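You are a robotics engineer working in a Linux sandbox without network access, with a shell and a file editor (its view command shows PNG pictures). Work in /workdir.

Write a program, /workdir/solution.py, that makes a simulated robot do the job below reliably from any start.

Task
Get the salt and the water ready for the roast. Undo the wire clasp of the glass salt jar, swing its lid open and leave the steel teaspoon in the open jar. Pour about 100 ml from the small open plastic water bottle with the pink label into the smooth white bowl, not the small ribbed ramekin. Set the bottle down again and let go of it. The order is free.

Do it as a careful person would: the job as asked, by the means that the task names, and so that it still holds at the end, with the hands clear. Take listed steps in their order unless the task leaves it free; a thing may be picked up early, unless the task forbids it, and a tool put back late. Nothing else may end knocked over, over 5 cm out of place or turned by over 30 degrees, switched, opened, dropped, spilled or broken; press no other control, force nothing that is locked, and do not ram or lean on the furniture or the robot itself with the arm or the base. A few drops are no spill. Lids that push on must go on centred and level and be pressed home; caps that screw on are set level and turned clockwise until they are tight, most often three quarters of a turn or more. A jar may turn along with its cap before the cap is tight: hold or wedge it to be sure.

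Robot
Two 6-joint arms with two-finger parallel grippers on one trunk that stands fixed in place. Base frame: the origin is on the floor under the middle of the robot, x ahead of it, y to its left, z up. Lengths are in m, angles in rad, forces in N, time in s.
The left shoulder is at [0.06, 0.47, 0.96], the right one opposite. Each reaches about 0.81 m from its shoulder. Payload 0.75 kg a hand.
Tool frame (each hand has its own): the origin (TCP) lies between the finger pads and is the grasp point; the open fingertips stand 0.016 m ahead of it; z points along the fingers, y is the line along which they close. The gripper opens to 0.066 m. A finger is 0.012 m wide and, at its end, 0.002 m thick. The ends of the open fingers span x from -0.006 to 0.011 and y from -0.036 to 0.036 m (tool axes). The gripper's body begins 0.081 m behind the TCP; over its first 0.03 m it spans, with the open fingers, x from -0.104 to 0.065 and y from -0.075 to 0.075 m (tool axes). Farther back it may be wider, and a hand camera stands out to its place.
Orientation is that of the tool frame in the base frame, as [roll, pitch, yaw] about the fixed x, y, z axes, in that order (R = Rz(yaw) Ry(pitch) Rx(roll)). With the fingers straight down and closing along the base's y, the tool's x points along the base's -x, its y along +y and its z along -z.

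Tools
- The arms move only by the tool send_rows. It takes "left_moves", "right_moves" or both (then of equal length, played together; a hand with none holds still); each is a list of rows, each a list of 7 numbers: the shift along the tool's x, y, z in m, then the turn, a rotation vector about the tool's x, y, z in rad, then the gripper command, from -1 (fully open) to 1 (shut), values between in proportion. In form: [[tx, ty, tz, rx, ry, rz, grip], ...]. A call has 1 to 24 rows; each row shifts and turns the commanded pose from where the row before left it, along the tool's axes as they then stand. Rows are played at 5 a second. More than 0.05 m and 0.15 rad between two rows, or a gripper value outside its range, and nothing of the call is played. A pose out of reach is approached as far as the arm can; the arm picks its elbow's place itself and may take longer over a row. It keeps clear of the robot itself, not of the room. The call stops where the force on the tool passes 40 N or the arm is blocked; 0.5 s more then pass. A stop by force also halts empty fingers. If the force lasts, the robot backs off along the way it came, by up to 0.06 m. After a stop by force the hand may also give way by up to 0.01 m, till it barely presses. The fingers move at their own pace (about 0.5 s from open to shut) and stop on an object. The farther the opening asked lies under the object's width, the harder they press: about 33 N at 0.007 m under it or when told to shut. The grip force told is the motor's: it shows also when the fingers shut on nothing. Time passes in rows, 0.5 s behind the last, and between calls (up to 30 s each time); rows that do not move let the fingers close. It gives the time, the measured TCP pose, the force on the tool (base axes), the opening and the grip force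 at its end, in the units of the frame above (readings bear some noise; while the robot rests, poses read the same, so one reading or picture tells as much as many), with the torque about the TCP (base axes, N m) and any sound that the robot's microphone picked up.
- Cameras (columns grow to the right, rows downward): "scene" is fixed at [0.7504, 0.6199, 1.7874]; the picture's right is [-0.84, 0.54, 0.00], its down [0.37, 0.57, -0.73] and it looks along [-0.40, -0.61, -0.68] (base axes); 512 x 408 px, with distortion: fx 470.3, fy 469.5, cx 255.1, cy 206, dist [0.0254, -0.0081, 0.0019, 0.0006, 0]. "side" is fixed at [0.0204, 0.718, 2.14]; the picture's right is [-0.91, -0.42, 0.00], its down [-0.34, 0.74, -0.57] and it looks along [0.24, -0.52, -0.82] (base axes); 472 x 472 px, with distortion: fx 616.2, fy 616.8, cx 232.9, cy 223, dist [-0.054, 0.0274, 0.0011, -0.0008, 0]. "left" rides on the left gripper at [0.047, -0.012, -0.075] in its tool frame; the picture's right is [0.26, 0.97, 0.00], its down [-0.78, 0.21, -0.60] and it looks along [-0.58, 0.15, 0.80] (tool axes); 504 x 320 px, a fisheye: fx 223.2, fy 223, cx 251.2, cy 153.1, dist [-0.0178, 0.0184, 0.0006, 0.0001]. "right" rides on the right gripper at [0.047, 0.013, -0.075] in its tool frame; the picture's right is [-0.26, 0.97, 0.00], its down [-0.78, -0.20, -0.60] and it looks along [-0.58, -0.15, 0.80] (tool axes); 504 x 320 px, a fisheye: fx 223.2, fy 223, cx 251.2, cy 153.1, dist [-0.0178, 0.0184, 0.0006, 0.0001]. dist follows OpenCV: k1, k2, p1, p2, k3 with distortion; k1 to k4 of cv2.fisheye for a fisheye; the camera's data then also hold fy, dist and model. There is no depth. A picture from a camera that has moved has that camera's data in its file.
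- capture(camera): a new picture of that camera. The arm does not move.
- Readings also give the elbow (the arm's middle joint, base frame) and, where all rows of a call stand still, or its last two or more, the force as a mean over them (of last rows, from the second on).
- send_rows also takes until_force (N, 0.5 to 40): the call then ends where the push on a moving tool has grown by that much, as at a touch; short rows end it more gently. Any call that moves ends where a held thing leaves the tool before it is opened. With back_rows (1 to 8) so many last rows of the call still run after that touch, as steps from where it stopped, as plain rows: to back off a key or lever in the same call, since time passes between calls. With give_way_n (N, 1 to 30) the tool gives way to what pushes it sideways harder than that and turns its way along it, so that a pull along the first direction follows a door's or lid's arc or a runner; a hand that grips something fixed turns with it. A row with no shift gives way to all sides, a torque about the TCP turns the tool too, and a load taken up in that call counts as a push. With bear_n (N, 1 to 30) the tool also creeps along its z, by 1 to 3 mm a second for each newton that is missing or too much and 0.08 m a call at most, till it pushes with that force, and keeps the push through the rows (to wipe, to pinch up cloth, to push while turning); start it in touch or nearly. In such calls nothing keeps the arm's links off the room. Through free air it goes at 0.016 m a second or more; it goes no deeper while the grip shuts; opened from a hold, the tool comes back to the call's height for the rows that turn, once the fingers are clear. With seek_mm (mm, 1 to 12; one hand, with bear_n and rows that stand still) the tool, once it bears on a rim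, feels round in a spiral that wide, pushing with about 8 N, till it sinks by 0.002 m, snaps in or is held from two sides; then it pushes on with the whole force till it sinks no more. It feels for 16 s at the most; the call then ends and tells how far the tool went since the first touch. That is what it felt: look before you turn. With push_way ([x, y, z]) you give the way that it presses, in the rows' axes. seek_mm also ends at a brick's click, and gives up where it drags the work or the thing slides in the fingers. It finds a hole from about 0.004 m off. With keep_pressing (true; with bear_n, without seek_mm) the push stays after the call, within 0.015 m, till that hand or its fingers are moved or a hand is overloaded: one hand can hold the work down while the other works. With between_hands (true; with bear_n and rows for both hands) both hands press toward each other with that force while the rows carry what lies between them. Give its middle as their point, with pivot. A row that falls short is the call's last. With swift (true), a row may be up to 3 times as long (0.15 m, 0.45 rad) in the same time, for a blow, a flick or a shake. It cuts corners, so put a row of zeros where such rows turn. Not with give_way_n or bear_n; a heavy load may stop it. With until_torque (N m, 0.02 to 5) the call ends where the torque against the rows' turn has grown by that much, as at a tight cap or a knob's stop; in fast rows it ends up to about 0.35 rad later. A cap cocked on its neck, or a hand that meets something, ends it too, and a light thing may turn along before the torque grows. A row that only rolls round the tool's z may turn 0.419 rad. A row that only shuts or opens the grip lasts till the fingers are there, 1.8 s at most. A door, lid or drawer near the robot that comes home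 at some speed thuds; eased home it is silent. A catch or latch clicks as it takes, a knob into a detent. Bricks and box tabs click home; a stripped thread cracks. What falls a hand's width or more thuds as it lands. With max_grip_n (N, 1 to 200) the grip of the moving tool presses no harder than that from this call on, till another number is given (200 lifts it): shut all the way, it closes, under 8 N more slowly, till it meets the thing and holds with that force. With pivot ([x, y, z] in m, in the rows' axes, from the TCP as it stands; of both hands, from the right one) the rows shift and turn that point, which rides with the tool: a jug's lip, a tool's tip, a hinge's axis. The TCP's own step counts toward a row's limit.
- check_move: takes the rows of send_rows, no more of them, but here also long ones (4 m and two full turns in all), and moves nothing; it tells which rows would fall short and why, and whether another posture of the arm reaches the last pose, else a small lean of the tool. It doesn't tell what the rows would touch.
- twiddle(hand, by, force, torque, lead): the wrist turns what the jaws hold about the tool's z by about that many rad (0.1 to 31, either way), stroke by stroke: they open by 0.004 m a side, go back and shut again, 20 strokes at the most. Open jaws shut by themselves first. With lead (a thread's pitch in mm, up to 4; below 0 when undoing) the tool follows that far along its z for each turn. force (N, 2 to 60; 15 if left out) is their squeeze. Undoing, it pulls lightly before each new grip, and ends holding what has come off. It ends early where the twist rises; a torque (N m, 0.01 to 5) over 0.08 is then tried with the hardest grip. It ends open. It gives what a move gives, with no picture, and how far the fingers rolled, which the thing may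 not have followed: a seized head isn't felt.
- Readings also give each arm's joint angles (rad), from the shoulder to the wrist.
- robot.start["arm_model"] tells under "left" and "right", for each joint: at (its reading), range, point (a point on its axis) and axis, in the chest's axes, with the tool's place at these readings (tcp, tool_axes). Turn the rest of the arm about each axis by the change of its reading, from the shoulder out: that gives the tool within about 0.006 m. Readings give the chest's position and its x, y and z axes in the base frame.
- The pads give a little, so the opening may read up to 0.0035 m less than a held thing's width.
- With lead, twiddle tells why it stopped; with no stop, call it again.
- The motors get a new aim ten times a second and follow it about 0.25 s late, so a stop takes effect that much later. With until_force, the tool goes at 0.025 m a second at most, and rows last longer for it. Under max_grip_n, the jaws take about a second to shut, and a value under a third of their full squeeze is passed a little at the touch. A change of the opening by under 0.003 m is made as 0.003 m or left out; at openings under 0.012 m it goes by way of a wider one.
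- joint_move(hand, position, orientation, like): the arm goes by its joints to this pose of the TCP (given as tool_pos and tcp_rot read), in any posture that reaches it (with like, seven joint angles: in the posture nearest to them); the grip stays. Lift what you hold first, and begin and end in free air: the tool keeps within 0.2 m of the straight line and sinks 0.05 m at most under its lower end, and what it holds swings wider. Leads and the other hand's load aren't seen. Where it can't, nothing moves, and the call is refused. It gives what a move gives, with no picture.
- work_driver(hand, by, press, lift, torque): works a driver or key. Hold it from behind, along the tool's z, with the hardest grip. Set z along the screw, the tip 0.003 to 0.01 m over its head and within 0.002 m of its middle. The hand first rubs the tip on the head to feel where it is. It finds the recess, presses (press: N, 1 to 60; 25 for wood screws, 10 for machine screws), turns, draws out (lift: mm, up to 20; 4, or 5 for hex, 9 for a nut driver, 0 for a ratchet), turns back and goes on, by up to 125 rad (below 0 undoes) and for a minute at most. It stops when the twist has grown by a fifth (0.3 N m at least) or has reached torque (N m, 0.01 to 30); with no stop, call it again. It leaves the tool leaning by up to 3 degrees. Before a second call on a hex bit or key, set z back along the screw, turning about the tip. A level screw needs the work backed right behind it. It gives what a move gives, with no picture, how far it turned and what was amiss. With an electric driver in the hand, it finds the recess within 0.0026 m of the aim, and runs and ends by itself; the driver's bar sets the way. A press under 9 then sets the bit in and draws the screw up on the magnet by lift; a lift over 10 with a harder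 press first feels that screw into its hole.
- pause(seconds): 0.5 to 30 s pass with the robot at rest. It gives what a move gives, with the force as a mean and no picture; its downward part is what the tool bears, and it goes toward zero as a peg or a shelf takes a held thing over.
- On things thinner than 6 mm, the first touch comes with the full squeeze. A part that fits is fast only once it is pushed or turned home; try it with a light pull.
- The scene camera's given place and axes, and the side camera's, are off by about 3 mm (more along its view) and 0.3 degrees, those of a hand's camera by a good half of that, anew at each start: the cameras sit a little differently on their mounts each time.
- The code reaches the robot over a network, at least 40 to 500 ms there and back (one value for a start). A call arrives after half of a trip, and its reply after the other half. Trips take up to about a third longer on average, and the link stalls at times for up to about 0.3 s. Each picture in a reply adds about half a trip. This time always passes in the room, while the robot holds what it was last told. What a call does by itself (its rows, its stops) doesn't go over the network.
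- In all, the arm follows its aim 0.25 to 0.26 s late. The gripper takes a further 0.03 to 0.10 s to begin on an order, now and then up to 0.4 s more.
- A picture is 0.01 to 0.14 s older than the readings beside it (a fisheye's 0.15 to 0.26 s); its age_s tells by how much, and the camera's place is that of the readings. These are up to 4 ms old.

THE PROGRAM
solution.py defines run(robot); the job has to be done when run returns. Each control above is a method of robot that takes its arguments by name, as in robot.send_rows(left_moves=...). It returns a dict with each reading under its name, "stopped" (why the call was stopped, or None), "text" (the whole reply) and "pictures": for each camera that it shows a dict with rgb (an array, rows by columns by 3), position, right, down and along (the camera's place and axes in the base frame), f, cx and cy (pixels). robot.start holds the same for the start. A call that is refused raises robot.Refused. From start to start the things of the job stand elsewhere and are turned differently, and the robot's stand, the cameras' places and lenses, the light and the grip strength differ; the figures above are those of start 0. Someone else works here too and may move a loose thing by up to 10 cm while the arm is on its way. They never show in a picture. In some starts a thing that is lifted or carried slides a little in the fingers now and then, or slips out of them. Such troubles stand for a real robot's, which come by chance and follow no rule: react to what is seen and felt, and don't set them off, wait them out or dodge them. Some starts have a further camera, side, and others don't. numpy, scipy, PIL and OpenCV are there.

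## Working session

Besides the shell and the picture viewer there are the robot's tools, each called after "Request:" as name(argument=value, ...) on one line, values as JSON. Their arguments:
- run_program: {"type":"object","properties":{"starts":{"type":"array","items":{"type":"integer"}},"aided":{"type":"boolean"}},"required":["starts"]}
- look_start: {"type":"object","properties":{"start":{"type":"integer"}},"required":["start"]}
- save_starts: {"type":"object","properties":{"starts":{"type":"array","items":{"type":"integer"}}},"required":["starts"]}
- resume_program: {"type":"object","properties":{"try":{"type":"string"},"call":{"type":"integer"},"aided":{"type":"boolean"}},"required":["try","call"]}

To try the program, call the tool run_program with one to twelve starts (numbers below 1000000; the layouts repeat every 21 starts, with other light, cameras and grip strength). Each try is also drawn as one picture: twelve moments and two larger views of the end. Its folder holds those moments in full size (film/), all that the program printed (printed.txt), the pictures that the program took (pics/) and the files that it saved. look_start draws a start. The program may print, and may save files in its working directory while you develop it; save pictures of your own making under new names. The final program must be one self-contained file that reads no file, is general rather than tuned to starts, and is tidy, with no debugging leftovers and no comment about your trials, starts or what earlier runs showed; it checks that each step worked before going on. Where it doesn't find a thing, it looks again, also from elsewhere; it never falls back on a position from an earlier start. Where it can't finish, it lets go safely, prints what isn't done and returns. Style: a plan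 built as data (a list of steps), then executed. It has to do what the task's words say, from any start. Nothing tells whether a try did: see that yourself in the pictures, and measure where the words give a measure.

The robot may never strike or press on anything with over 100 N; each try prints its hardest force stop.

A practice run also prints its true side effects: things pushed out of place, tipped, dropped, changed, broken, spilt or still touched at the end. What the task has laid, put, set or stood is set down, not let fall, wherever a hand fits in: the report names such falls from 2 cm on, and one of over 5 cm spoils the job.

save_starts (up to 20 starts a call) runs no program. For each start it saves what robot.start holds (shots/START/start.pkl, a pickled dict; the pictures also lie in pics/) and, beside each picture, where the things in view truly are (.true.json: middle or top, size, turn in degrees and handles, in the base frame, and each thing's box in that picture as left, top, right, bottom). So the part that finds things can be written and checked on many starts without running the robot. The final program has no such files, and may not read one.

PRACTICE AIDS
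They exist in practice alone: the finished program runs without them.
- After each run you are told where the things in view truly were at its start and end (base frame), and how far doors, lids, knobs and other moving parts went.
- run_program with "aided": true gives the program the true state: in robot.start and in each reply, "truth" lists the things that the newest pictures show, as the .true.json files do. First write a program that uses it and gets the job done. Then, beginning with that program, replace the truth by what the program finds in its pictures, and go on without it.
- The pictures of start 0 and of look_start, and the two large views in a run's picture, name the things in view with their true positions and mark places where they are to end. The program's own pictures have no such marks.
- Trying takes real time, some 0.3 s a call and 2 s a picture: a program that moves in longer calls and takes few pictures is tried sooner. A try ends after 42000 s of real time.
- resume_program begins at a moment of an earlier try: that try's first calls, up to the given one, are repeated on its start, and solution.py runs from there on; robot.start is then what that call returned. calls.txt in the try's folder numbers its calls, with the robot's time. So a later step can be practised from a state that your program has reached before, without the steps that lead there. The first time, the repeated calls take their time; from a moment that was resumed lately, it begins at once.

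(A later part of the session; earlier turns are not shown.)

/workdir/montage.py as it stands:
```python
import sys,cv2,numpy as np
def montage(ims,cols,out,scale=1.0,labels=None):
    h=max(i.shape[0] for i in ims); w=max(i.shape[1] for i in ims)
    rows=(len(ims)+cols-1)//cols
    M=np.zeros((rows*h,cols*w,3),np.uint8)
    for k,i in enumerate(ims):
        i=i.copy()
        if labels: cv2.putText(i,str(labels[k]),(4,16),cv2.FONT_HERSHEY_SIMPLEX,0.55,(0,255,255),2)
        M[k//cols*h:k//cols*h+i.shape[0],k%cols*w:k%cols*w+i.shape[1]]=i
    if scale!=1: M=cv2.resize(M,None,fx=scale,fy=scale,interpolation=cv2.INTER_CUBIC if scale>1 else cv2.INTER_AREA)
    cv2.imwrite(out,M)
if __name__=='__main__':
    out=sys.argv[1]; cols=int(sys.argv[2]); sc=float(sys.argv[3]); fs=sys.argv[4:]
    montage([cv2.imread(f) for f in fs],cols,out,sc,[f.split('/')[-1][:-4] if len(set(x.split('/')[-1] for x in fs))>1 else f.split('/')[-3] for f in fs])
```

View /workdir/v/a.png

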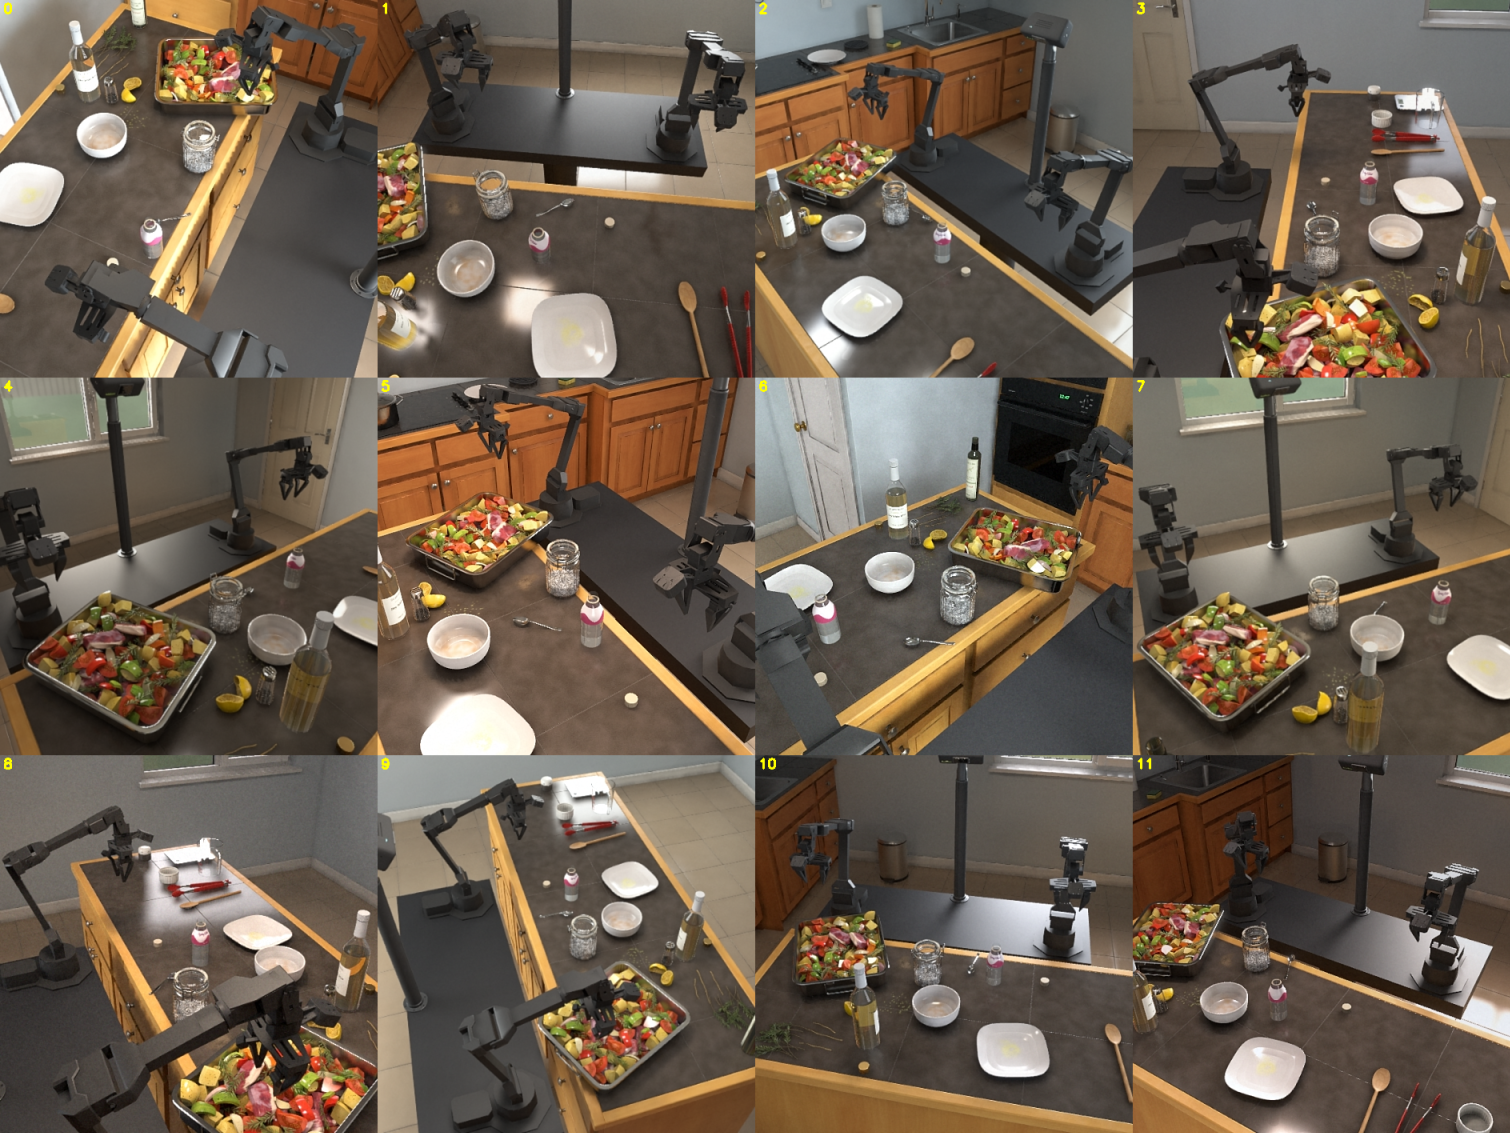

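View /workdir/v/b.png

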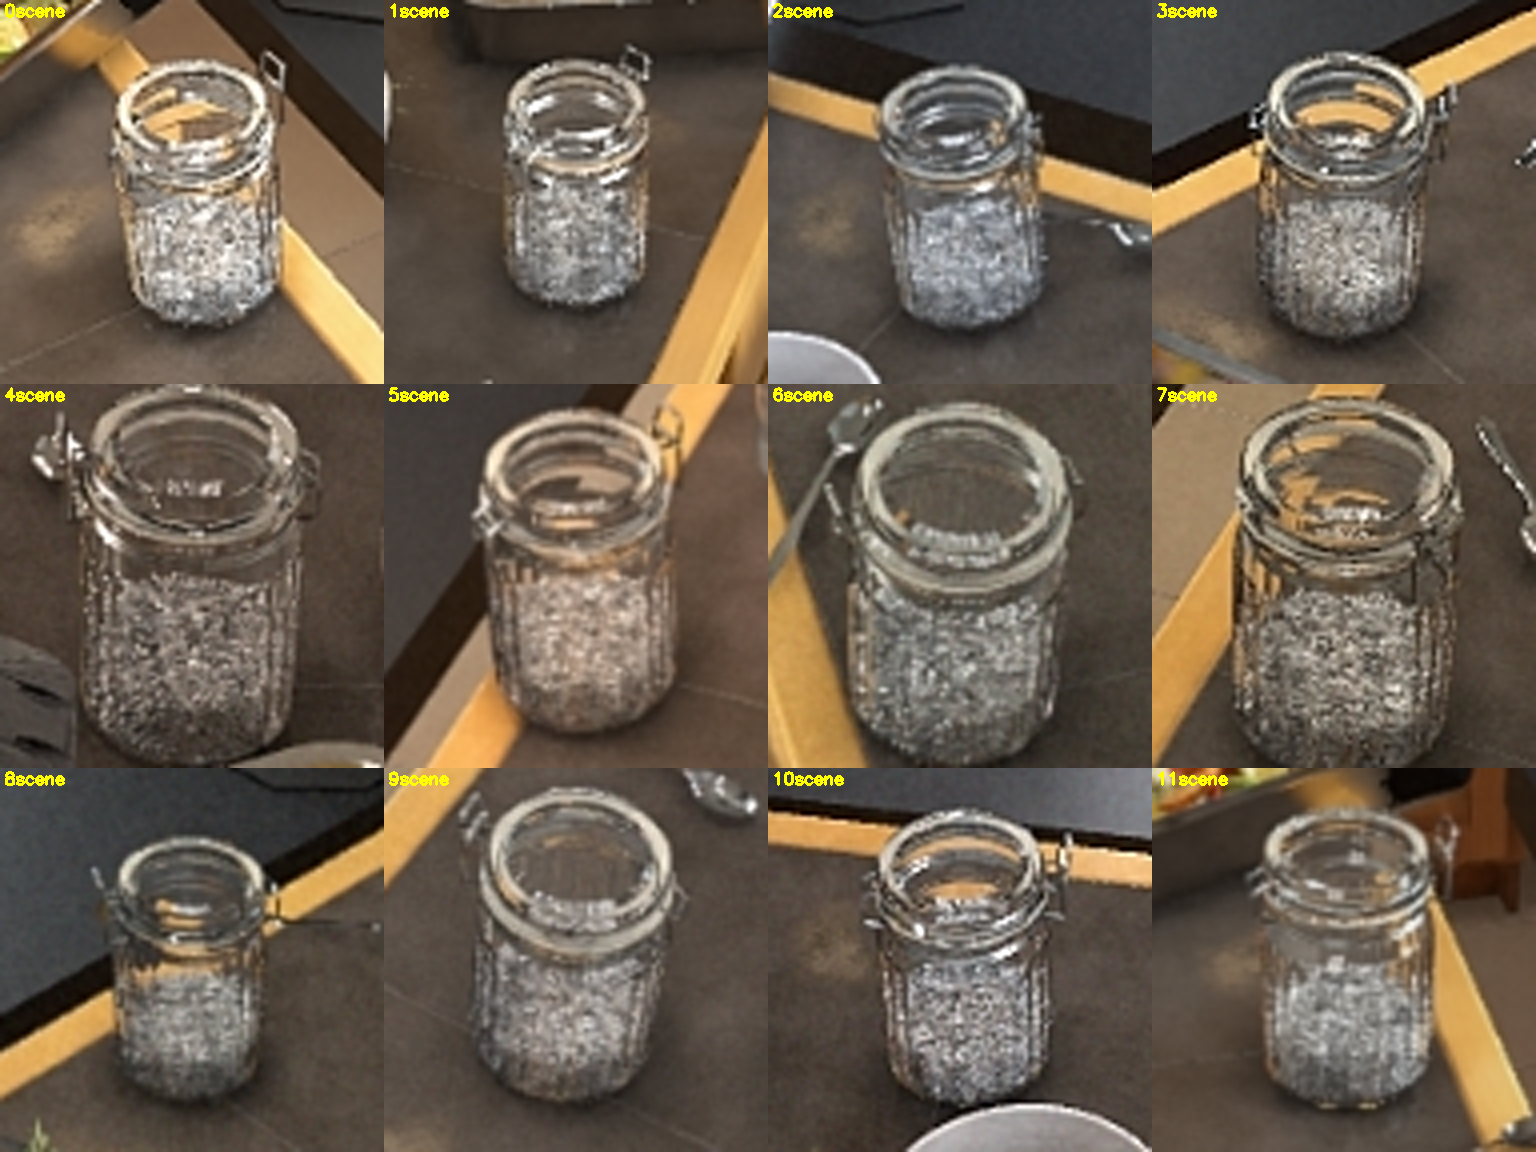

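```bash
cd /workdir; cat > lib0.py <<'E'
import pickle, time
import numpy as np, cv2
from scipy.spatial.transform import Rotation as Rot
np.set_printoptions(precision=4, suppress=True, linewidth=160)
UP=np.array([0,0,1.])
def unit(v):
    v=np.asarray(v,float); return v/np.linalg.norm(v)
def rot(v): return Rot.from_rotvec(v).as_matrix()
def rotvec(R): return Rot.from_matrix(R).as_rotvec()
def frame(z,y):
    z=unit(z); y=unit(np.asarray(y,float)-z*np.dot(y,z)); return np.column_stack([np.cross(y,z),y,z])
def heading(a): return np.array([np.cos(a),np.sin(a),0.])
SH={'left':np.array([0.06,0.47,0.96]),'right':np.array([0.06,-0.47,0.96])}
def tilted(az,tilt,roll=0):
    """tool pointing along azimuth az, tilt from straight down; roll about own z"""
    z=heading(az)*np.sin(tilt)-UP*np.cos(tilt)
    return frame(z,heading(az+np.pi/2))@rot([0,0,roll])
LOG=[]
class Arm:
    def __init__(s,robot,side):
        s.r=robot; s.side=side; s.last=robot.start; s.grip=-1
        s.p,s.R=s.read()
    def read(s,rep=None):
        rep=rep or s.last
        return np.array(rep[s.side+'_tool_pos']),Rot.from_euler('xyz',rep[s.side+'_tcp_rot']).as_matrix()
    def rows(s,poses,step=0.04,turn=0.12):
        out=[];p,R=s.p,s.R
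        for P,Q in poses:
            w=rotvec(R.T@Q); n=max(1,int(np.ceil(max(np.linalg.norm(P-p)/step,np.linalg.norm(w)/turn))))
            d=(P-p)/n
            for i in range(n):
                out.append([*(R.T@d),*(w/n),s.grip]); R=R@rot(w/n)
            p=P
        return [[float(x) for x in r] for r in out]
    def go(s,P,Q=None,step=0.04,turn=0.12,quiet=False,**kw):
        return s.path([(np.array(P,float),s.R if Q is None else Q)],step,turn,quiet,**kw)
    def path(s,poses,step=0.04,turn=0.12,quiet=False,**kw):
        rows=s.rows(poses,step,turn)
        for i in range(0,len(rows),24):
            t=time.time()
            s.last=s.r.send_rows(**{s.side+'_moves':rows[i:i+24]},**kw)
            if s.last['stopped']: break
        s.p,s.R=poses[-1]
        p,R=s.read()
        if not quiet: print(s.side,'t',s.last['time'],'cmd',s.p,'err mm',(p-s.p)*1000,'deg',np.degrees(rotvec(R@s.R.T)).round(2),'F',s.last[s.side+'_contact_force'],'gap',s.last[s.side+'_finger_gap'],s.last[s.side+'_grasp_force'],'q',s.last[s.side+'_joint angles'],'stop',s.last['stopped'])
        if s.last['stopped']: s.p,s.R=p,R
        return s.last
    def settle(s,P,Q,n=2):
        for i in range(n):
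            p,R=s.read()
            s.go(s.p+(P-p),Q@R.T@s.R)
def snap(robot,cam,tag,arm=None):
    rep=robot.capture(camera=cam)
    pic=rep['pictures'][cam]
    LOG.append(dict(tag=tag,cam=cam,pic=dict(pic),truth=rep.get('truth'),rep={k:v for k,v in rep.items() if k not in('pictures','truth')},arm=None if arm is None else {k:v for k,v in arm.last.items() if k not in('pictures','truth')}))
    return rep
def dump(name='log.pkl'):
    pickle.dump(LOG,open(name,'wb'))
def thing(rep,name):
    for t in rep['truth']:
        if t['name']==name: return t
E
cat > e1.py <<'E'
def run(robot):
    print(robot.start.keys()); print(type(robot.start['truth']), robot.start['truth'][:3])
    A=Arm(robot,'right')
    jar=np.array(thing(robot.start,'salt jar')['centre']); cl=np.array(thing(robot.start,'wire clasp')['handles'][0])
    t=time.time()
    rep=A.go(A.p); print('wall',time.time()-t); print(rep['text']); print(rep.keys(), list(rep['pictures']))
    A.go(A.p); A.go(A.p)
    c=robot.check_move(right_moves=[[0,0,0.05,0,0,0,-1],[-0.9,0,0,0,0,0,-1]]); print(c)
    az=np.arctan2(*(jar-SH['right'])[[1,0]])
    Q=tilted(az,0)
    for h in (1.20,1.14,1.09):
        P=np.array([jar[0],jar[1],h]); A.go(P,Q); 
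        t=time.time(); rep=snap(robot,'right',f'top{h}',A); print('wall',time.time()-t)
    print(rep['text'],rep.keys()); print(rep['truth'])
    Q=tilted(0,0)
    P=np.array([cl[0],cl[1],1.09]); A.go(P,Q); A.settle(P,Q,3); snap(robot,'right','clasp',A); snap(robot,'scene','clasp',A)
    P=np.array([cl[0]-0.03,cl[1],1.06]); A.go(P,Q); snap(robot,'right','clasp2',A)
    Q=tilted(np.pi/2,0)
    P=np.array([cl[0]-0.03,cl[1],1.09]); A.go(P,Q); snap(robot,'right','clasp3',A)
    P=np.array([cl[0]-0.035,cl[1]-0.02,1.07]); A.go(P,Q); snap(robot,'right','clasp4',A)
    A.grip=1; A.go(A.p);A.go(A.p); snap(robot,'right','shut',A); snap(robot,'scene','shut',A); snap(robot,'side','shut',A)
    dump()
E
cat lib0.py e1.py > solution.py
```

```text
(no output)
```

Request:
run_program(starts=[0], aided=true)

```text
start 0: the program ran to its end; ended at 19 s after 27 calls; force stops 0; side effects: none; picture: runs/003_start0/film.png
truly, at the start (base frame, m): wire clasp middle [0.324, -0.158, 1.029], turned to 0.0 degrees (shut 0.0, open 150.0); salt jar lid middle [0.381, -0.154, 1.03], turned to -0.0 degrees (shut 0.0, open 125.0); teaspoon middle [0.372, 0.078, 0.897], turned 45.0 degrees; salt jar middle [0.381, -0.154, 0.954], turned -86.0 degrees; water bottle middle [0.371, 0.182, 0.971], turned 89.0 degrees; white bowl middle [0.687, -0.089, 0.925], turned -69.0 degrees; potato chunk middle [0.331, -0.418, 0.963], turned -29.0 degrees; rosemary sprig middle [0.371, -0.397, 0.959], turned 14.0 degrees; potato chunk middle [0.271, -0.449, 0.97], turned -120.0 degrees; rosemary sprig middle [0.372, -0.428, 0.966], turned -92.0 degrees; potato chunk middle [0.366, -0.397, 0.931], turned -54.0 degrees; potato chunk middle [0.291, -0.434, 0.936], turned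 79.0 degrees; green pepper strip middle [0.415, -0.368, 0.939], turned 179.0 degrees; potato chunk middle [0.327, -0.418, 0.93], turned 132.0 degrees; potato chunk middle [0.404, -0.387, 0.939], turned 109.0 degrees; water bottle cap middle [0.45, 0.27, 0.898], turned -180.0 degrees
truly, at the end (base frame, m): wire clasp middle [0.324, -0.158, 1.029], turned to 0.0 degrees (shut 0.0, open 150.0); salt jar lid middle [0.381, -0.154, 1.03], turned to -0.0 degrees (shut 0.0, open 125.0); teaspoon middle [0.372, 0.078, 0.897], turned 45.0 degrees; salt jar middle [0.381, -0.154, 0.954], turned -86.0 degrees; water bottle middle [0.371, 0.182, 0.971], turned 89.0 degrees; white bowl middle [0.687, -0.089, 0.925], turned -69.0 degrees; potato chunk middle [0.331, -0.418, 0.963], turned -29.0 degrees; rosemary sprig middle [0.371, -0.397, 0.959], turned 14.0 degrees; potato chunk middle [0.271, -0.449, 0.97], turned -120.0 degrees; potato chunk middle [0.366, -0.397, 0.931], turned -54.0 degrees; potato chunk middle [0.291, -0.434, 0.936], turned 79.0 degrees; potato chunk middle [0.327, -0.418, 0.93], turned 132.0 degrees; green pepper strip middle [0.415, -0.368, 0.939], turned 179.0 degrees; potato chunk middle [0.404, -0.387, 0.939], turned 109.0 degrees; rosemary sprig middle [0.372, -0.428, 0.966], turned -92.0 degrees; red onion slice middle [0.327, -0.459, 0.952], turned 2.0 degrees
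truly, parts that move: wire clasp turns from 0 (shut) to 150 (open) degrees: 0 at the start, 0 to 0 on the way, 0 at the end; salt jar lid turns from 0 (shut) to 125 (open) degrees: -0 at the start, -0 to -0 on the way, -0 at the end
 'foot_top_z': [0.913, 0.966]}, {'name': 'rosemary sprig', 'centre': [0.497, -0.353, 0.966], 'size': [0.109, 0.027, 0.021], 'yaw': 134.0, 'tilt': 136, 'foot_top_z': [0.933, 0.999]}, {'name': 'potato chunk', 'centre': [0.462, -0.362, 0.931], 'size': [0.038, 0.04, 0.035], 'yaw': -125.0, 'tilt': 9, 'foot_top_z': [0.909, 0.952]}, {'name': 'orange pepper strip', 'centre': [0.461, -0.378, 0.948], 'size': [0.052, 0.03, 0.015], 'yaw': 161.0, 'tilt': 142, 'foot_top_z': [0.926, 0.97]}, {'name': 'red pepper strip', 'centre': [0.432, -0.395, 0.945], 'size': [0.053, 0.025, 0.017], 'yaw': -143.0, 'tilt': 88, 'foot_top_z': [0.92, 0.97]}, {'name': 'rosemary sprig', 'centre': [0.372, -0.428, 0.966], 'size': [0.095, 0.033, 0.017], 'yaw': -92.0, 'tilt': 29, 'foot_top_z': [0.939, 0.992]}]
right t 7.8 cmd [ 0.321 -0.158  1.09 ] err mm [-50.2 -15.1   1.1] deg [ -0.97   0.31 -21.92] F [10.0, 13.4, 8.6] gap 0.0661 0.0 q [0.955, 0.033, 0.0, 1.428, 0.0, 1.698, 1.335] stop None
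right t 9.3 cmd [ 0.3712 -0.1429  1.0889] err mm [-54.1 -38.7   7.4] deg [ -0.07   0.07 -22.18] F [-11.2, -11.4, -10.8] gap 0.0661 0.1 q [0.841, 0.091, 0.0, 1.337, 0.003, 1.698, 0.846] stop None
right t 10.0 cmd [ 0.3751 -0.1193  1.0826] err mm [-43.3 -43.6   7.7] deg [ -0.03  -0.16 -22.38] F [-10.8, -13.8, -10.3] gap 0.0661 0.0 q [0.845, 0.183, 0.0, 1.234, 0.003, 1.723, 0.848] stop None
right t 10.8 cmd [ 0.3643 -0.1144  1.0823] err mm [-40.6 -39.4   7.7] deg [ -0.03   0.05 -22.29] F [-12.1, -14.8, -11.6] gap 0.0661 0.0 q [0.874, 0.194, 0.0, 1.22, 0.003, 1.731, 0.871] stop None
right t 12.4 cmd [ 0.291 -0.158  1.06 ] err mm [-49.8  -3.7   1.6] deg [ -1.     0.2  -22.21] F [9.5, 14.1, 7.0] gap 0.0661 0.0 q [1.04, 0.005, 0.0, 1.56, -0.002, 1.593, 1.428] stop None
right t 15.8 cmd [ 0.291 -0.158  1.09 ] err mm [-51.6  -4.9  -1.1] deg [ -0.98   0.1  -22.7 ] F [-1.6, -4.5, -10.4] gap 0.0661 0.0 q [1.044, 0.003, 0.0, 1.471, -0.005, 1.686, -0.133] stop None
right t 16.7 cmd [ 0.286 -0.178  1.07 ] err mm [-56.1   0.5   3.3] deg [ -0.95  -0.02 -22.41] F [8.1, 12.5, 7.6] gap 0.0661 0.0 q [1.047, -0.059, 0.0, 1.599, -0.005, 1.618, -0.134] stop None
right t 17.9 cmd [ 0.286 -0.178  1.07 ] err mm [-57.    0.    2.4] deg [ -0.95  -0.02 -22.41] F [7.2, 9.4, 3.9] gap 0.0 26.3 q [1.049, -0.063, 0.0, 1.604, -0.005, 1.616, -0.131] stop None
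right t 18.7 cmd [ 0.286 -0.178  1.07 ] err mm [-57.1  -0.1   2.3] deg [ -0.95  -0.02 -22.41] F [6.9, 10.0, 4.5] gap 0.0 25.6 q [1.049, -0.063, 0.0, 1.604, -0.005, 1.616, -0.131] stop None
```

```bash
cd /workdir; ls runs/003_start0 runs/003_start0/pics; cut -c1-420 runs/003_start0/printed.txt | head -90; cat runs/003_start0/calls.txt | cut -c1-200
```

```text
runs/003_start0:
calls.txt
film
film.png
log.pkl
pics
printed.txt
solution.py

runs/003_start0/pics:
000_left.json
000_left.png
000_right.json
000_right.png
000_scene.json
000_scene.png
000_side.json
000_side.png
006_right.json
006_right.png
008_right.json
008_right.png
011_right.json
011_right.png
016_right.json
016_right.png
018_scene.json
018_scene.png
020_right.json
020_right.png
022_right.json
022_right.png
025_right.json
025_right.png
028_right.json
028_right.png
029_scene.json
029_scene.png
030_side.json
030_side.png
dict_keys(['stopped', 'text', 'time', 'left_tool_pos', 'left_tcp_rot', 'left_contact_force', 'left_moment', 'left_finger_gap', 'left_grasp_force', 'left_joint angles', 'left_elbow', 'right_tool_pos', 'right_tcp_rot', 'right_contact_force', 'right_moment', 'right_finger_gap', 'right_grasp_force', 'right_joint angles', 'right_elbow', 'chest position', 'chest axes', 'truth', 'pictures', 'arm_model'])
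<class 'list'> [{'name': 'wire clasp', 'centre': [0.324, -0.158, 1.029], 'handles': [[0.321, -0.158, 1.045]], 'moves': 'turns', 'axis': [0.07, -1.0, 0.0], 'pivot': [0.325, -0.158, 1.003], 'now': 0.0, 'shut_open': [0.0, 150.0]}, {'name': 'salt jar lid', 'centre': [0.381, -0.154, 1.03], 'handles': [[0.335, -0.157, 1.033]], 'moves': 'turns', 'axis': [-0.07, 1.0, 0.0], 'pivot': [0.435, -0.15, 1.023], 'now': -0.0, 'shut_o
right t 0.8 cmd [ 0.2685 -0.2316  1.2192] err mm [-0.1  0.2  0. ] deg [-0.06  0.11  0.13] F [-2.6, -1.6, -3.5] gap 0.0661 0.0 q [0.853, 0.017, 0.0, 0.99, 0.0, 2.143, 0.852] stop None
wall 0.6499786376953125
time: 0.8
left_tool_pos: [0.3007, 0.4701, 1.1584]
left_tcp_rot: [3.138, -0.003, 3.138]
left_contact_force: [0.8, 0.3, 1.5]
left_mean force: [0.7, 0.23, 1.08]
left_moment: [-0.08, 0.04, -0.02]
left_finger_gap: 0.0661
left_grasp_force: 0.1
left_joint angles: [0.002, -0.337, 0.0, 1.583, -0.003, 1.899, -0.003]
left_elbow: [0.0169, 0.47, 1.2629]
right_tool_pos: [0.2684, -0.2314, 1.2192]
right_tcp_rot: [-3.134, -0.007, -3.14]
right_contact_force: [-2.6, -1.6, -3.5]
right_mean force: [-2.02, -1.35, -3.4]
right_moment: [-0.06, -0.1, -0.07]
right_finger_gap: 0.0661
right_grasp_force: 0.0
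right_joint angles: [0.853, 0.017, 0.0, 0.99, 0.0, 2.143, 0.852]
right_elbow: [0.1031, -0.4211, 1.259]
right joints allow a turn about the tool's z of: [2.094, -3.84]
chest position: [0.0, -0.0, 0.9602]
chest axes: [[1.0, 0.0, 0.0], [0.0, 1.0, 0.0], [0.0, 0.0, 1.0]]
dict_keys(['stopped', 'text', 'time', 'left_tool_pos', 'left_tcp_rot', 'left_contact_force', 'left_mean force', 'left_moment', 'left_finger_gap', 'left_grasp_force', 'left_joint angles', 'left_elbow', 'right_tool_pos', 'right_tcp_rot', 'right_contact_force', 'right_mean force', 'right_moment', 'right_finger_gap', 'right_grasp_force', 'right_joint angles', 'right_elbow', "right joints allow a turn about the tool's z o
right t 1.5 cmd [ 0.2685 -0.2316  1.2192] err mm [-0.1  0.2  0.1] deg [-0.06  0.11  0.13] F [-2.0, -1.7, -3.6] gap 0.0661 0.1 q [0.852, 0.017, 0.0, 0.99, 0.0, 2.143, 0.852] stop None
right t 2.3 cmd [ 0.2685 -0.2316  1.2192] err mm [0.  0.2 0.1] deg [-0.06 -0.    0.13] F [-2.6, -2.1, -3.0] gap 0.0661 0.0 q [0.852, 0.017, 0.0, 0.99, 0.0, 2.143, 0.852] stop None
{'stopped': None, 'text': 'right hand would fall short: row 2 (row 2: joint 5 at its end (1 is at the shoulder); short by 0.739 m and 0.0 rad; no clear posture reaches the last pose from here)', 'right hand would fall short': 'row 2 (row 2: joint 5 at its end (1 is at the shoulder); short by 0.739 m and 0.0 rad; no clear posture reaches the last pose from here)', 'truth': [{'name': 'wire clasp', 'centre': [0.324, -0.
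right t 3.7 cmd [ 0.381 -0.154  1.2  ] err mm [-58.5 -40.5   8.8] deg [  0.14  -0.05 -22.34] F [-15.7, -15.0, -22.9] gap 0.0661 0.1 q [0.81, 0.267, 0.0, 0.682, 0.002, 2.192, 0.421] stop None
wall 0.7695305347442627
right t 4.7 cmd [ 0.381 -0.154  1.14 ] err mm [-53.5 -35.8   1. ] deg [ -1.08   0.74 -22.22] F [14.6, 15.0, 12.2] gap 0.0661 0.1 q [0.808, 0.162, 0.0, 1.089, 0.002, 1.915, 0.419] stop None
wall 0.5863132476806641
right t 5.8 cmd [ 0.381 -0.154  1.09 ] err mm [-54.2 -36.1   1.4] deg [ -1.08   0.74 -22.22] F [12.4, 14.3, 8.0] gap 0.0661 0.1 q [0.808, 0.117, 0.0, 1.321, 0.002, 1.728, 0.419] stop None
wall 0.7122669219970703
taken dict_keys(['stopped', 'text', 'taken', 'truth', 'pictures'])
[{'name': 'wire clasp', 'centre': [0.324, -0.158, 1.029], 'handles': [[0.321, -0.158, 1.045]], 'moves': 'turns', 'axis': [0.07, -1.0, 0.0], 'pivot': [0.325, -0.158, 1.003], 'now': 0.0, 'shut_open': [0.0, 150.0]}, {'name': 'salt jar lid', 'centre': [0.381, -0.154, 1.03], 'handles': [[0.335, -0.157, 1.033]], 'moves': 'turns', 'axis': [-0.07, 1.0, 0.0], 'pivot': [0.435, -0.15, 1.023], 'now': -0.0, 'shut_open': [0.0, 125
right t 7.8 cmd [ 0.321 -0.158  1.09 ] err mm [-50.2 -15.1   1.1] deg [ -0.97   0.31 -21.92] F [10.0, 13.4, 8.6] gap 0.0661 0.0 q [0.955, 0.033, 0.0, 1.428, 0.0, 1.698, 1.335] stop None
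right t 9.3 cmd [ 0.3712 -0.1429  1.0889] err mm [-54.1 -38.7   7.4] deg [ -0.07   0.07 -22.18] F [-11.2, -11.4, -10.8] gap 0.0661 0.1 q [0.841, 0.091, 0.0, 1.337, 0.003, 1.698, 0.846] stop None
right t 10.0 cmd [ 0.3751 -0.1193  1.0826] err mm [-43.3 -43.6   7.7] deg [ -0.03  -0.16 -22.38] F [-10.8, -13.8, -10.3] gap 0.0661 0.0 q [0.845, 0.183, 0.0, 1.234, 0.003, 1.723, 0.848] stop None
right t 10.8 cmd [ 0.3643 -0.1144  1.0823] err mm [-40.6 -39.4   7.7] deg [ -0.03   0.05 -22.29] F [-12.1, -14.8, -11.6] gap 0.0661 0.0 q [0.874, 0.194, 0.0, 1.22, 0.003, 1.731, 0.871] stop None
right t 12.4 cmd [ 0.291 -0.158  1.06 ] err mm [-49.8  -3.7   1.6] deg [ -1.     0.2  -22.21] F [9.5, 14.1, 7.0] gap 0.0661 0.0 q [1.04, 0.005, 0.0, 1.56, -0.002, 1.593, 1.428] stop None
right t 15.8 cmd [ 0.291 -0.158  1.09 ] err mm [-51.6  -4.9  -1.1] deg [ -0.98   0.1  -22.7 ] F [-1.6, -4.5, -10.4] gap 0.0661 0.0 q [1.044, 0.003, 0.0, 1.471, -0.005, 1.686, -0.133] stop None
right t 16.7 cmd [ 0.286 -0.178  1.07 ] err mm [-56.1   0.5   3.3] deg [ -0.95  -0.02 -22.41] F [8.1, 12.5, 7.6] gap 0.0661 0.0 q [1.047, -0.059, 0.0, 1.599, -0.005, 1.618, -0.134] stop None
right t 17.9 cmd [ 0.286 -0.178  1.07 ] err mm [-57.    0.    2.4] deg [ -0.95  -0.02 -22.41] F [7.2, 9.4, 3.9] gap 0.0 26.3 q [1.049, -0.063, 0.0, 1.604, -0.005, 1.616, -0.131] stop None
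right t 18.7 cmd [ 0.286 -0.178  1.07 ] err mm [-57.1  -0.1   2.3] deg [ -0.95  -0.02 -22.41] F [6.9, 10.0, 4.5] gap 0.0 25.6 q [1.049, -0.063, 0.0, 1.604, -0.005, 1.616, -0.131] stop None
1 0.8 s send_rows
2 1.5 s send_rows
3 2.3 s send_rows
4 2.3 s check_move
5 3.7 s send_rows
6 3.8 s capture
7 4.7 s send_rows
8 4.8 s capture
9 5.8 s send_rows
10 5.8 s capture
11 7.8 s send_rows
12 9.3 s send_rows
13 10.0 s send_rows
14 10.8 s send_rows
15 10.8 s capture
16 10.9 s capture
17 12.4 s send_rows
18 12.4 s capture
19 15.8 s send_rows
20 15.9 s capture
21 16.7 s send_rows
22 16.7 s capture
23 17.9 s send_rows
24 18.7 s send_rows
25 18.7 s capture
26 18.8 s capture
27 18.9 s capture
```

```bash
cd /workdir; grep -n "dict_keys" runs/003_start0/printed.txt | cut -c400-700; python3 montage.py v/a.png 2 1.5 runs/003_start0/pics/{006,008,011,016,020,022,025,028}_right.png
```

```text
'])
urn about the tool's z of", 'chest position', 'chest axes', 'truth', 'pictures']) []
```

View /workdir/v/a.png

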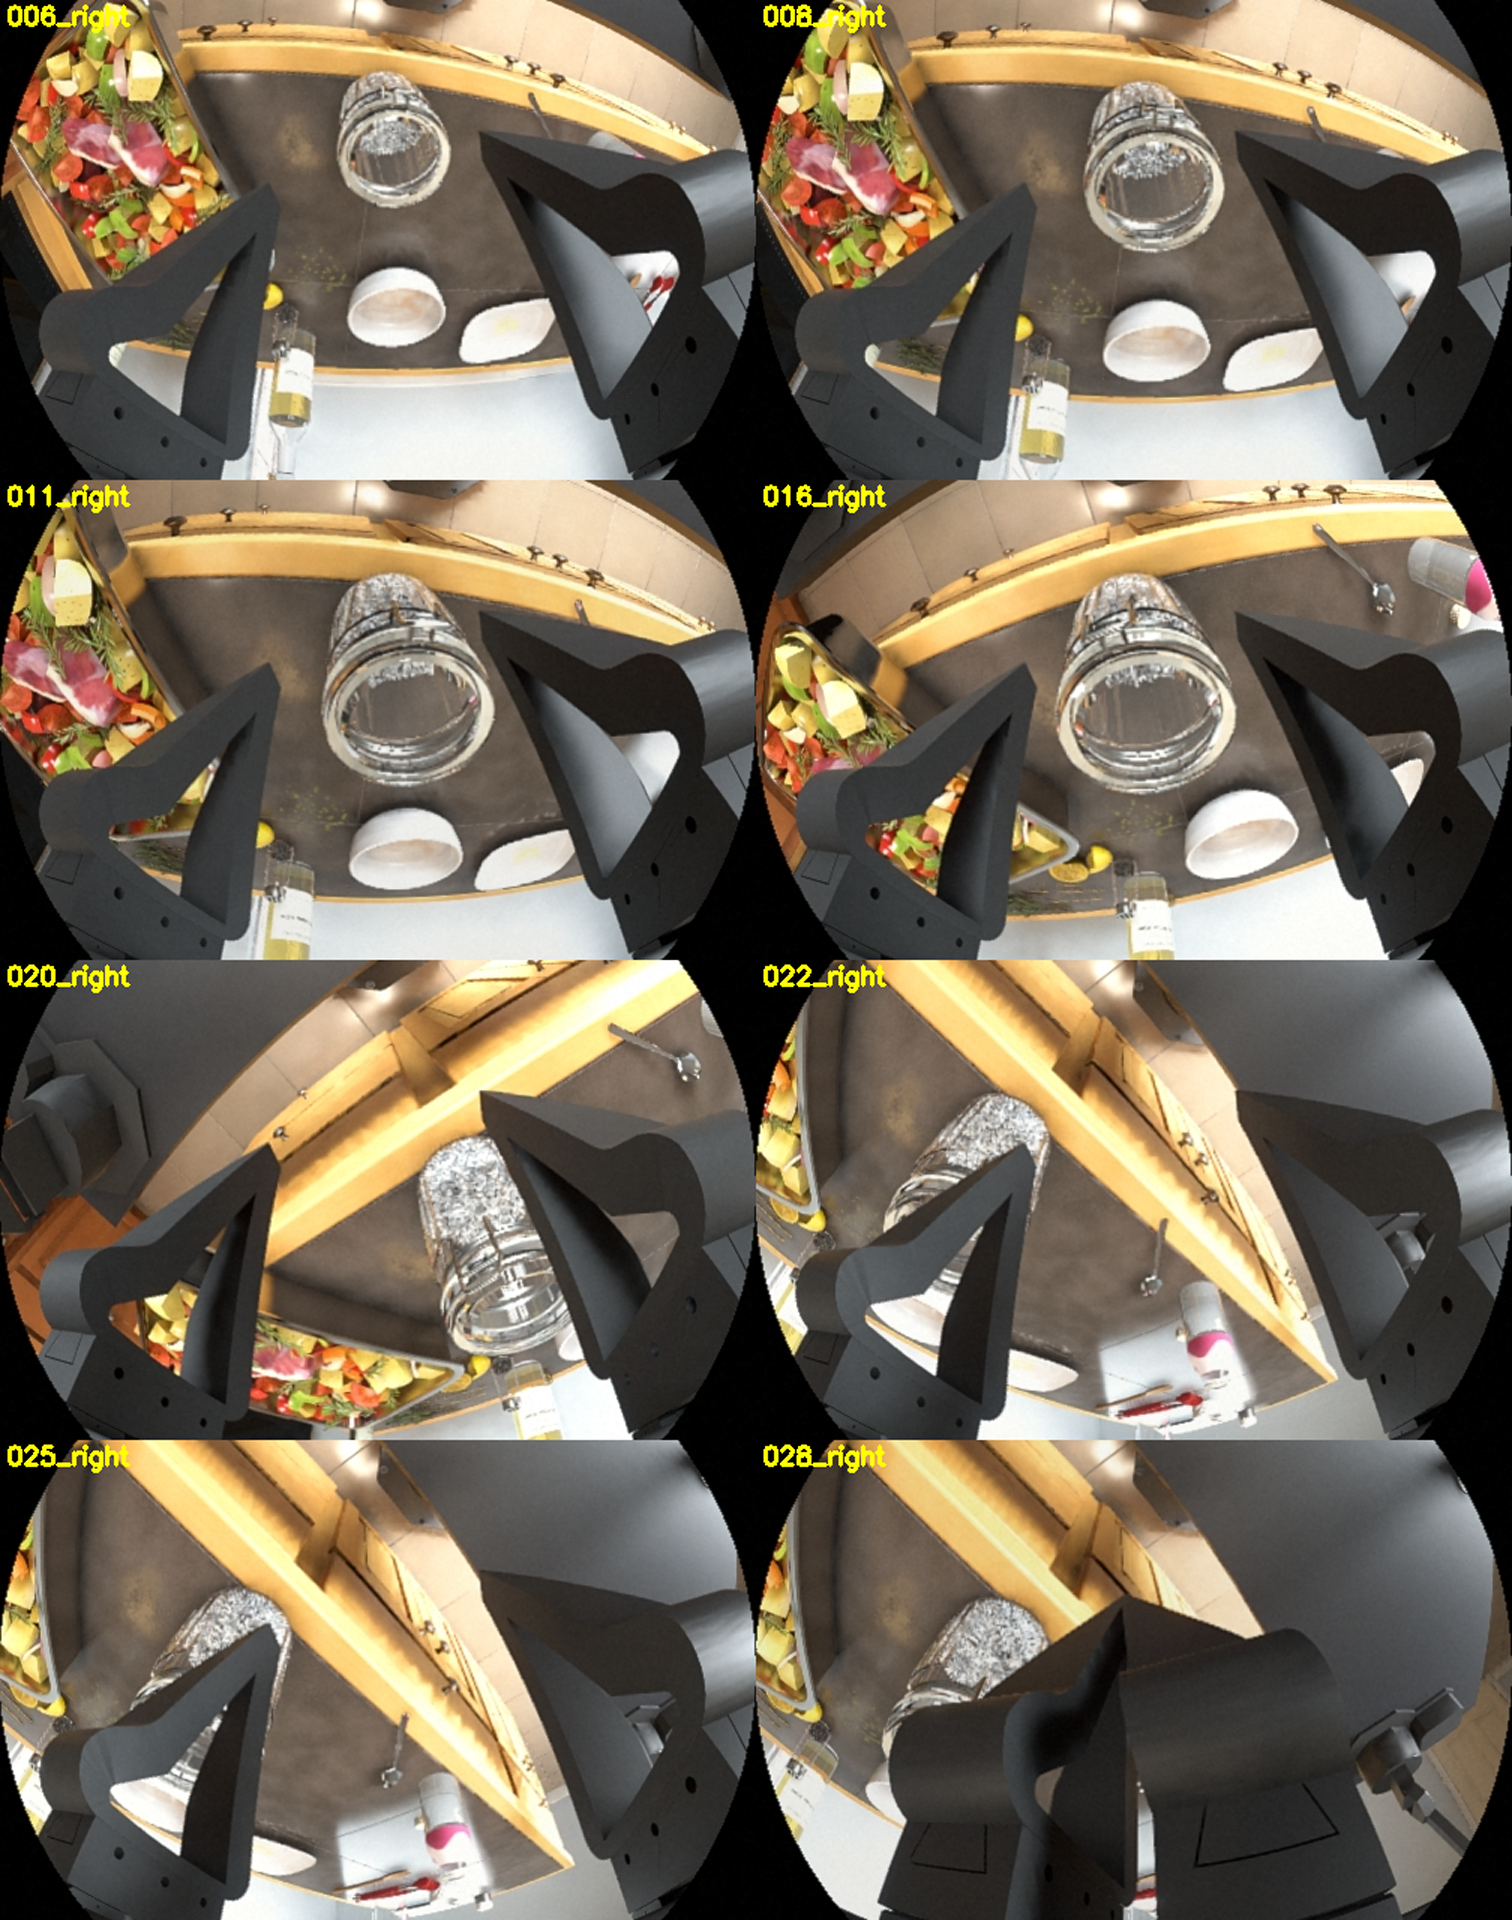

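```bash
cd /workdir; cat >> lib0.py <<'E'
class Cam:
    def __init__(s,pic,p=None,R=None):
        s.pic=pic; s.p=np.array(pic['position'],float) if p is None else p
        if R is None:
            R=np.column_stack([pic['right'],pic['down'],pic['along']]); u,_,vt=np.linalg.svd(R); R=u@vt
        s.R=R; s.fish=pic.get('model')=='fisheye'
        s.f=np.array([pic['f'],pic.get('fy',pic['f'])]); s.c=np.array([pic['cx'],pic['cy']]); s.k=np.array(pic.get('dist',[0]*5),float)
    def project(s,X):
        v=(np.asarray(X,float)-s.p)@s.R
        if s.fish:
            r=np.hypot(v[...,0],v[...,1])+1e-12; th=np.arctan2(r,v[...,2]); t2=th*th; k=s.k
            d=th*(1+t2*(k[0]+t2*(k[1]+t2*(k[2]+t2*k[3]))))
            return v[...,:2]*(d/r)[...,None]*s.f+s.c
        x=v[...,0]/v[...,2]; y=v[...,1]/v[...,2]; r2=x*x+y*y; k1,k2,p1,p2,k3=s.k
        g=1+r2*(k1+r2*(k2+r2*k3))
        return np.stack([x*g+2*p1*x*y+p2*(r2+2*x*x),y*g+p1*(r2+2*y*y)+2*p2*x*y],-1)*s.f+s.c
    def rays(s,uv):
        uv=np.asarray(uv,float); K=np.array([[s.f[0],0,s.c[0]],[0,s.f[1],s.c[1]],[0,0,1]])
        if s.fish:
            m=(uv-s.c)/s.f; d=np.linalg.norm(m,axis=-1)+1e-12; th=d.copy(); k=s.k
            for _ in range(8):
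                t2=th*th; th=d/(1+t2*(k[0]+t2*(k[1]+t2*(k[2]+t2*k[3]))))
            v=np.concatenate([m*(np.sin(th)/d)[...,None],np.cos(th)[...,None]],-1)
        else:
            m=cv2.undistortPoints(uv.reshape(-1,1,2),K,s.k).reshape(uv.shape)
            v=np.concatenate([m,np.ones(m.shape[:-1]+(1,))],-1); v/=np.linalg.norm(v,axis=-1,keepdims=True)
        return v@s.R.T
    def on_plane(s,uv,z):
        d=s.rays(uv); return s.p+d*((z-s.p[2])/d[...,2])[...,None]
def circle(c,r,z,n=48):
    a=np.arange(n)*2*np.pi/n
    return np.stack([c[0]+r*np.cos(a),c[1]+r*np.sin(a),np.full(n,z)],-1)
# kinematics: q = waist, shoulder, elbow, forearm roll, wrist pitch, wrist roll (right-arm signs)
L1,L2,L3,KINK=0.3058,0.3,0.2,0.1959
LO=np.array([-3.054,-1.815,0.035,-3.054,-1.8326,-3.054]); HI=np.array([3.054,1.2217,3.1067,3.054,2.199,3.054])
SIGN={'right':np.array([1,1,1,1,1,1.]),'left':np.array([-1,1,1,-1,1,-1.])}
def Rz(a): c,s=np.cos(a),np.sin(a); return np.array([[c,-s,0],[s,c,0],[0,0,1]])
def Ry(a): c,s=np.cos(a),np.sin(a); return np.array([[c,0,s],[0,1,0],[-s,0,c]])
def fk(side,q):
    B=Rz(q[0]); el=SH[side]+B@Ry(q[1]+KINK)@UP*L1; F=B@Ry(q[1]+q[2]); wr=el+F@UP*L2
    R=F@Rz(q[3])@Ry(q[4])@Rz(q[5]); return wr+R[:,2]*L3,R,el,wr
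def ik(side,P,R):
    w=P-R[:,2]*L3-SH[side]; d=np.linalg.norm(w)
    if d>L1+L2-1e-4 or d<0.08: return []
    q0=np.arctan2(w[1],w[0]); a=np.arctan2(np.hypot(w[0],w[1]),w[2])
    q1=a-np.arccos((L1*L1+d*d-L2*L2)/(2*L1*d))-KINK
    q2=a+np.arccos((L2*L2+d*d-L1*L1)/(2*L2*d))-q1
    M=(Rz(q0)@Ry(q1+q2)).T@R; out=[]
    for s in (1,-1):
        out.append(np.array([q0,q1,q2,np.arctan2(s*M[1,2],s*M[0,2]),s*np.arccos(np.clip(M[2,2],-1,1)),np.arctan2(s*M[2,1],-s*M[2,0])]))
    return [q for q in out if (q>LO).all() and (q<HI).all()]
def joints(rep,side): return np.delete(np.array(rep[side+'_joint angles']),2)*SIGN[side]
E
cat > t1.py <<'E'
from lib0 import *
import json
from montage import montage
d=pickle.load(open('runs/003_start0/log.pkl','rb'))
for e in d[:7]:
    a=e['arm']
    for side in ('left','right'):
        q=joints(a,side); p,R,el,wr=fk(side,q); R0=Rot.from_euler('xyz',a[side+'_tcp_rot']).as_matrix()
        print(side,(p-a[side+'_tool_pos'])*1000,np.degrees(rotvec(R@R0.T)),(el-a[side+'_elbow'])*1000,[x-q for x in ik(side,np.array(a[side+'_tool_pos']),R0)])
ims=[]
def draw(pic,T,sc=1.5):
    c=Cam(pic); im=cv2.resize(pic['rgb'][...,::-1],None,fx=sc,fy=sc)
    for t in T:
        if t['name'] in('salt jar','white bowl','water bottle'):
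            for z in t['foot_top_z']:
                u=c.project(circle(t['centre'],t['size'][0]/2,z)); cv2.polylines(im,[np.int32((u+.5)*sc*16)],True,(0,255,0),1,cv2.LINE_AA,4)
    return im
for s in (0,1,11,13,15,16):
    st=pickle.load(open(f'shots/{s}/start.pkl','rb')); cam='left' if s==15 else 'right'
    ims.append(draw(st['pictures'][cam],json.load(open(f'shots/{s}/pics/000_scene.true.json'))['things']))
montage(ims,2,'v/a.png')
E
python3 t1.py
```

```text
left [-0.2808 -0.1129 -0.3694] [-0.0437  0.0239 -0.025 ] [ 0.0947  0.086  -0.1391] [array([-0.0002,  0.001 , -0.0022,  0.0008,  0.0007, -0.0003])]
right [-0.3664  0.3313 -0.4328] [-0.039   0.1154  0.1474] [ 0.1534 -0.0961 -0.382 ] [array([-0.0008, -0.0003, -0.0013, -0.0012, -0.0003,  0.0011])]
left [-0.2808 -0.1129 -0.3694] [-0.0437  0.0239 -0.025 ] [ 0.0947  0.086  -0.1391] [array([-0.0002,  0.001 , -0.0022,  0.0008,  0.0007, -0.0003])]
right [-0.3535 -0.1511 -0.2053] [-0.024   0.1182 -0.0025] [ 0.017  -0.4592  0.3228] [array([ 0.0002,  0.0003, -0.0012, -0.0013, -0.0009, -0.0002])]
left [-0.2808 -0.1129 -0.2694] [-0.0437  0.0239 -0.025 ] [ 0.0947  0.086  -0.1391] [array([-0.0002,  0.0009, -0.0017,  0.0008,  0.0004, -0.0003])]
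right [ 0.04   -0.145  -0.6663] [-0.0207  0.1217 -0.0234] [ 0.2395  0.048  -0.0482] [array([ 0.001 , -0.0006, -0.0014, -0.0013,  0.0003,  0.0004])]
left [-0.1808 -0.1129 -0.2694] [-0.0437  0.0239 -0.025 ] [ 0.0947  0.086  -0.1391] [array([-0.0002,  0.0006, -0.0015,  0.0008,  0.0004, -0.0003])]
right [ 0.1701  0.0453 -0.3028] [-0.0738 -0.0311  0.108 ] [-0.3056  0.0396 -0.0512] [array([-0.0004, -0.0009,  0.0002,  0.0013,  0.    ,  0.0017])]
left [-0.1808 -0.1129 -0.2694] [-0.0437  0.0239 -0.025 ] [ 0.0947  0.086  -0.1391] [array([-0.0002,  0.0006, -0.0015,  0.0008,  0.0004, -0.0003])]
right [ 0.1701  0.0453 -0.3028] [-0.0738 -0.0311  0.108 ] [-0.3056  0.0396 -0.0512] [array([-0.0004, -0.0009,  0.0002,  0.0013,  0.    ,  0.0017])]
left [-0.1808 -0.1129 -0.1694] [-0.0437  0.0239 -0.025 ] [ 0.0947  0.086  -0.1391] [array([-0.0002,  0.0005, -0.001 ,  0.0008,  0.0001, -0.0003])]
right [ 0.2383  0.011  -0.1842] [ 0.0643 -0.0043 -0.0251] [-0.109  -0.3737 -0.2504] [array([ 0.0008,  0.0002, -0.0009, -0.0005,  0.0017,  0.0004])]
left [-0.1808 -0.2129 -0.1694] [-0.0437  0.0239 -0.025 ] [ 0.0947  0.086  -0.1391] [array([ 0.0003,  0.0005, -0.001 ,  0.0008,  0.0001,  0.0001])]
right [ 0.1105 -0.4378 -0.0991] [-0.1205 -0.0056  0.1072] [ 0.2789  0.2313 -0.229 ] [array([ 0.0002, -0.0001, -0.0003,  0.0012, -0.0014,  0.0022])]
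```

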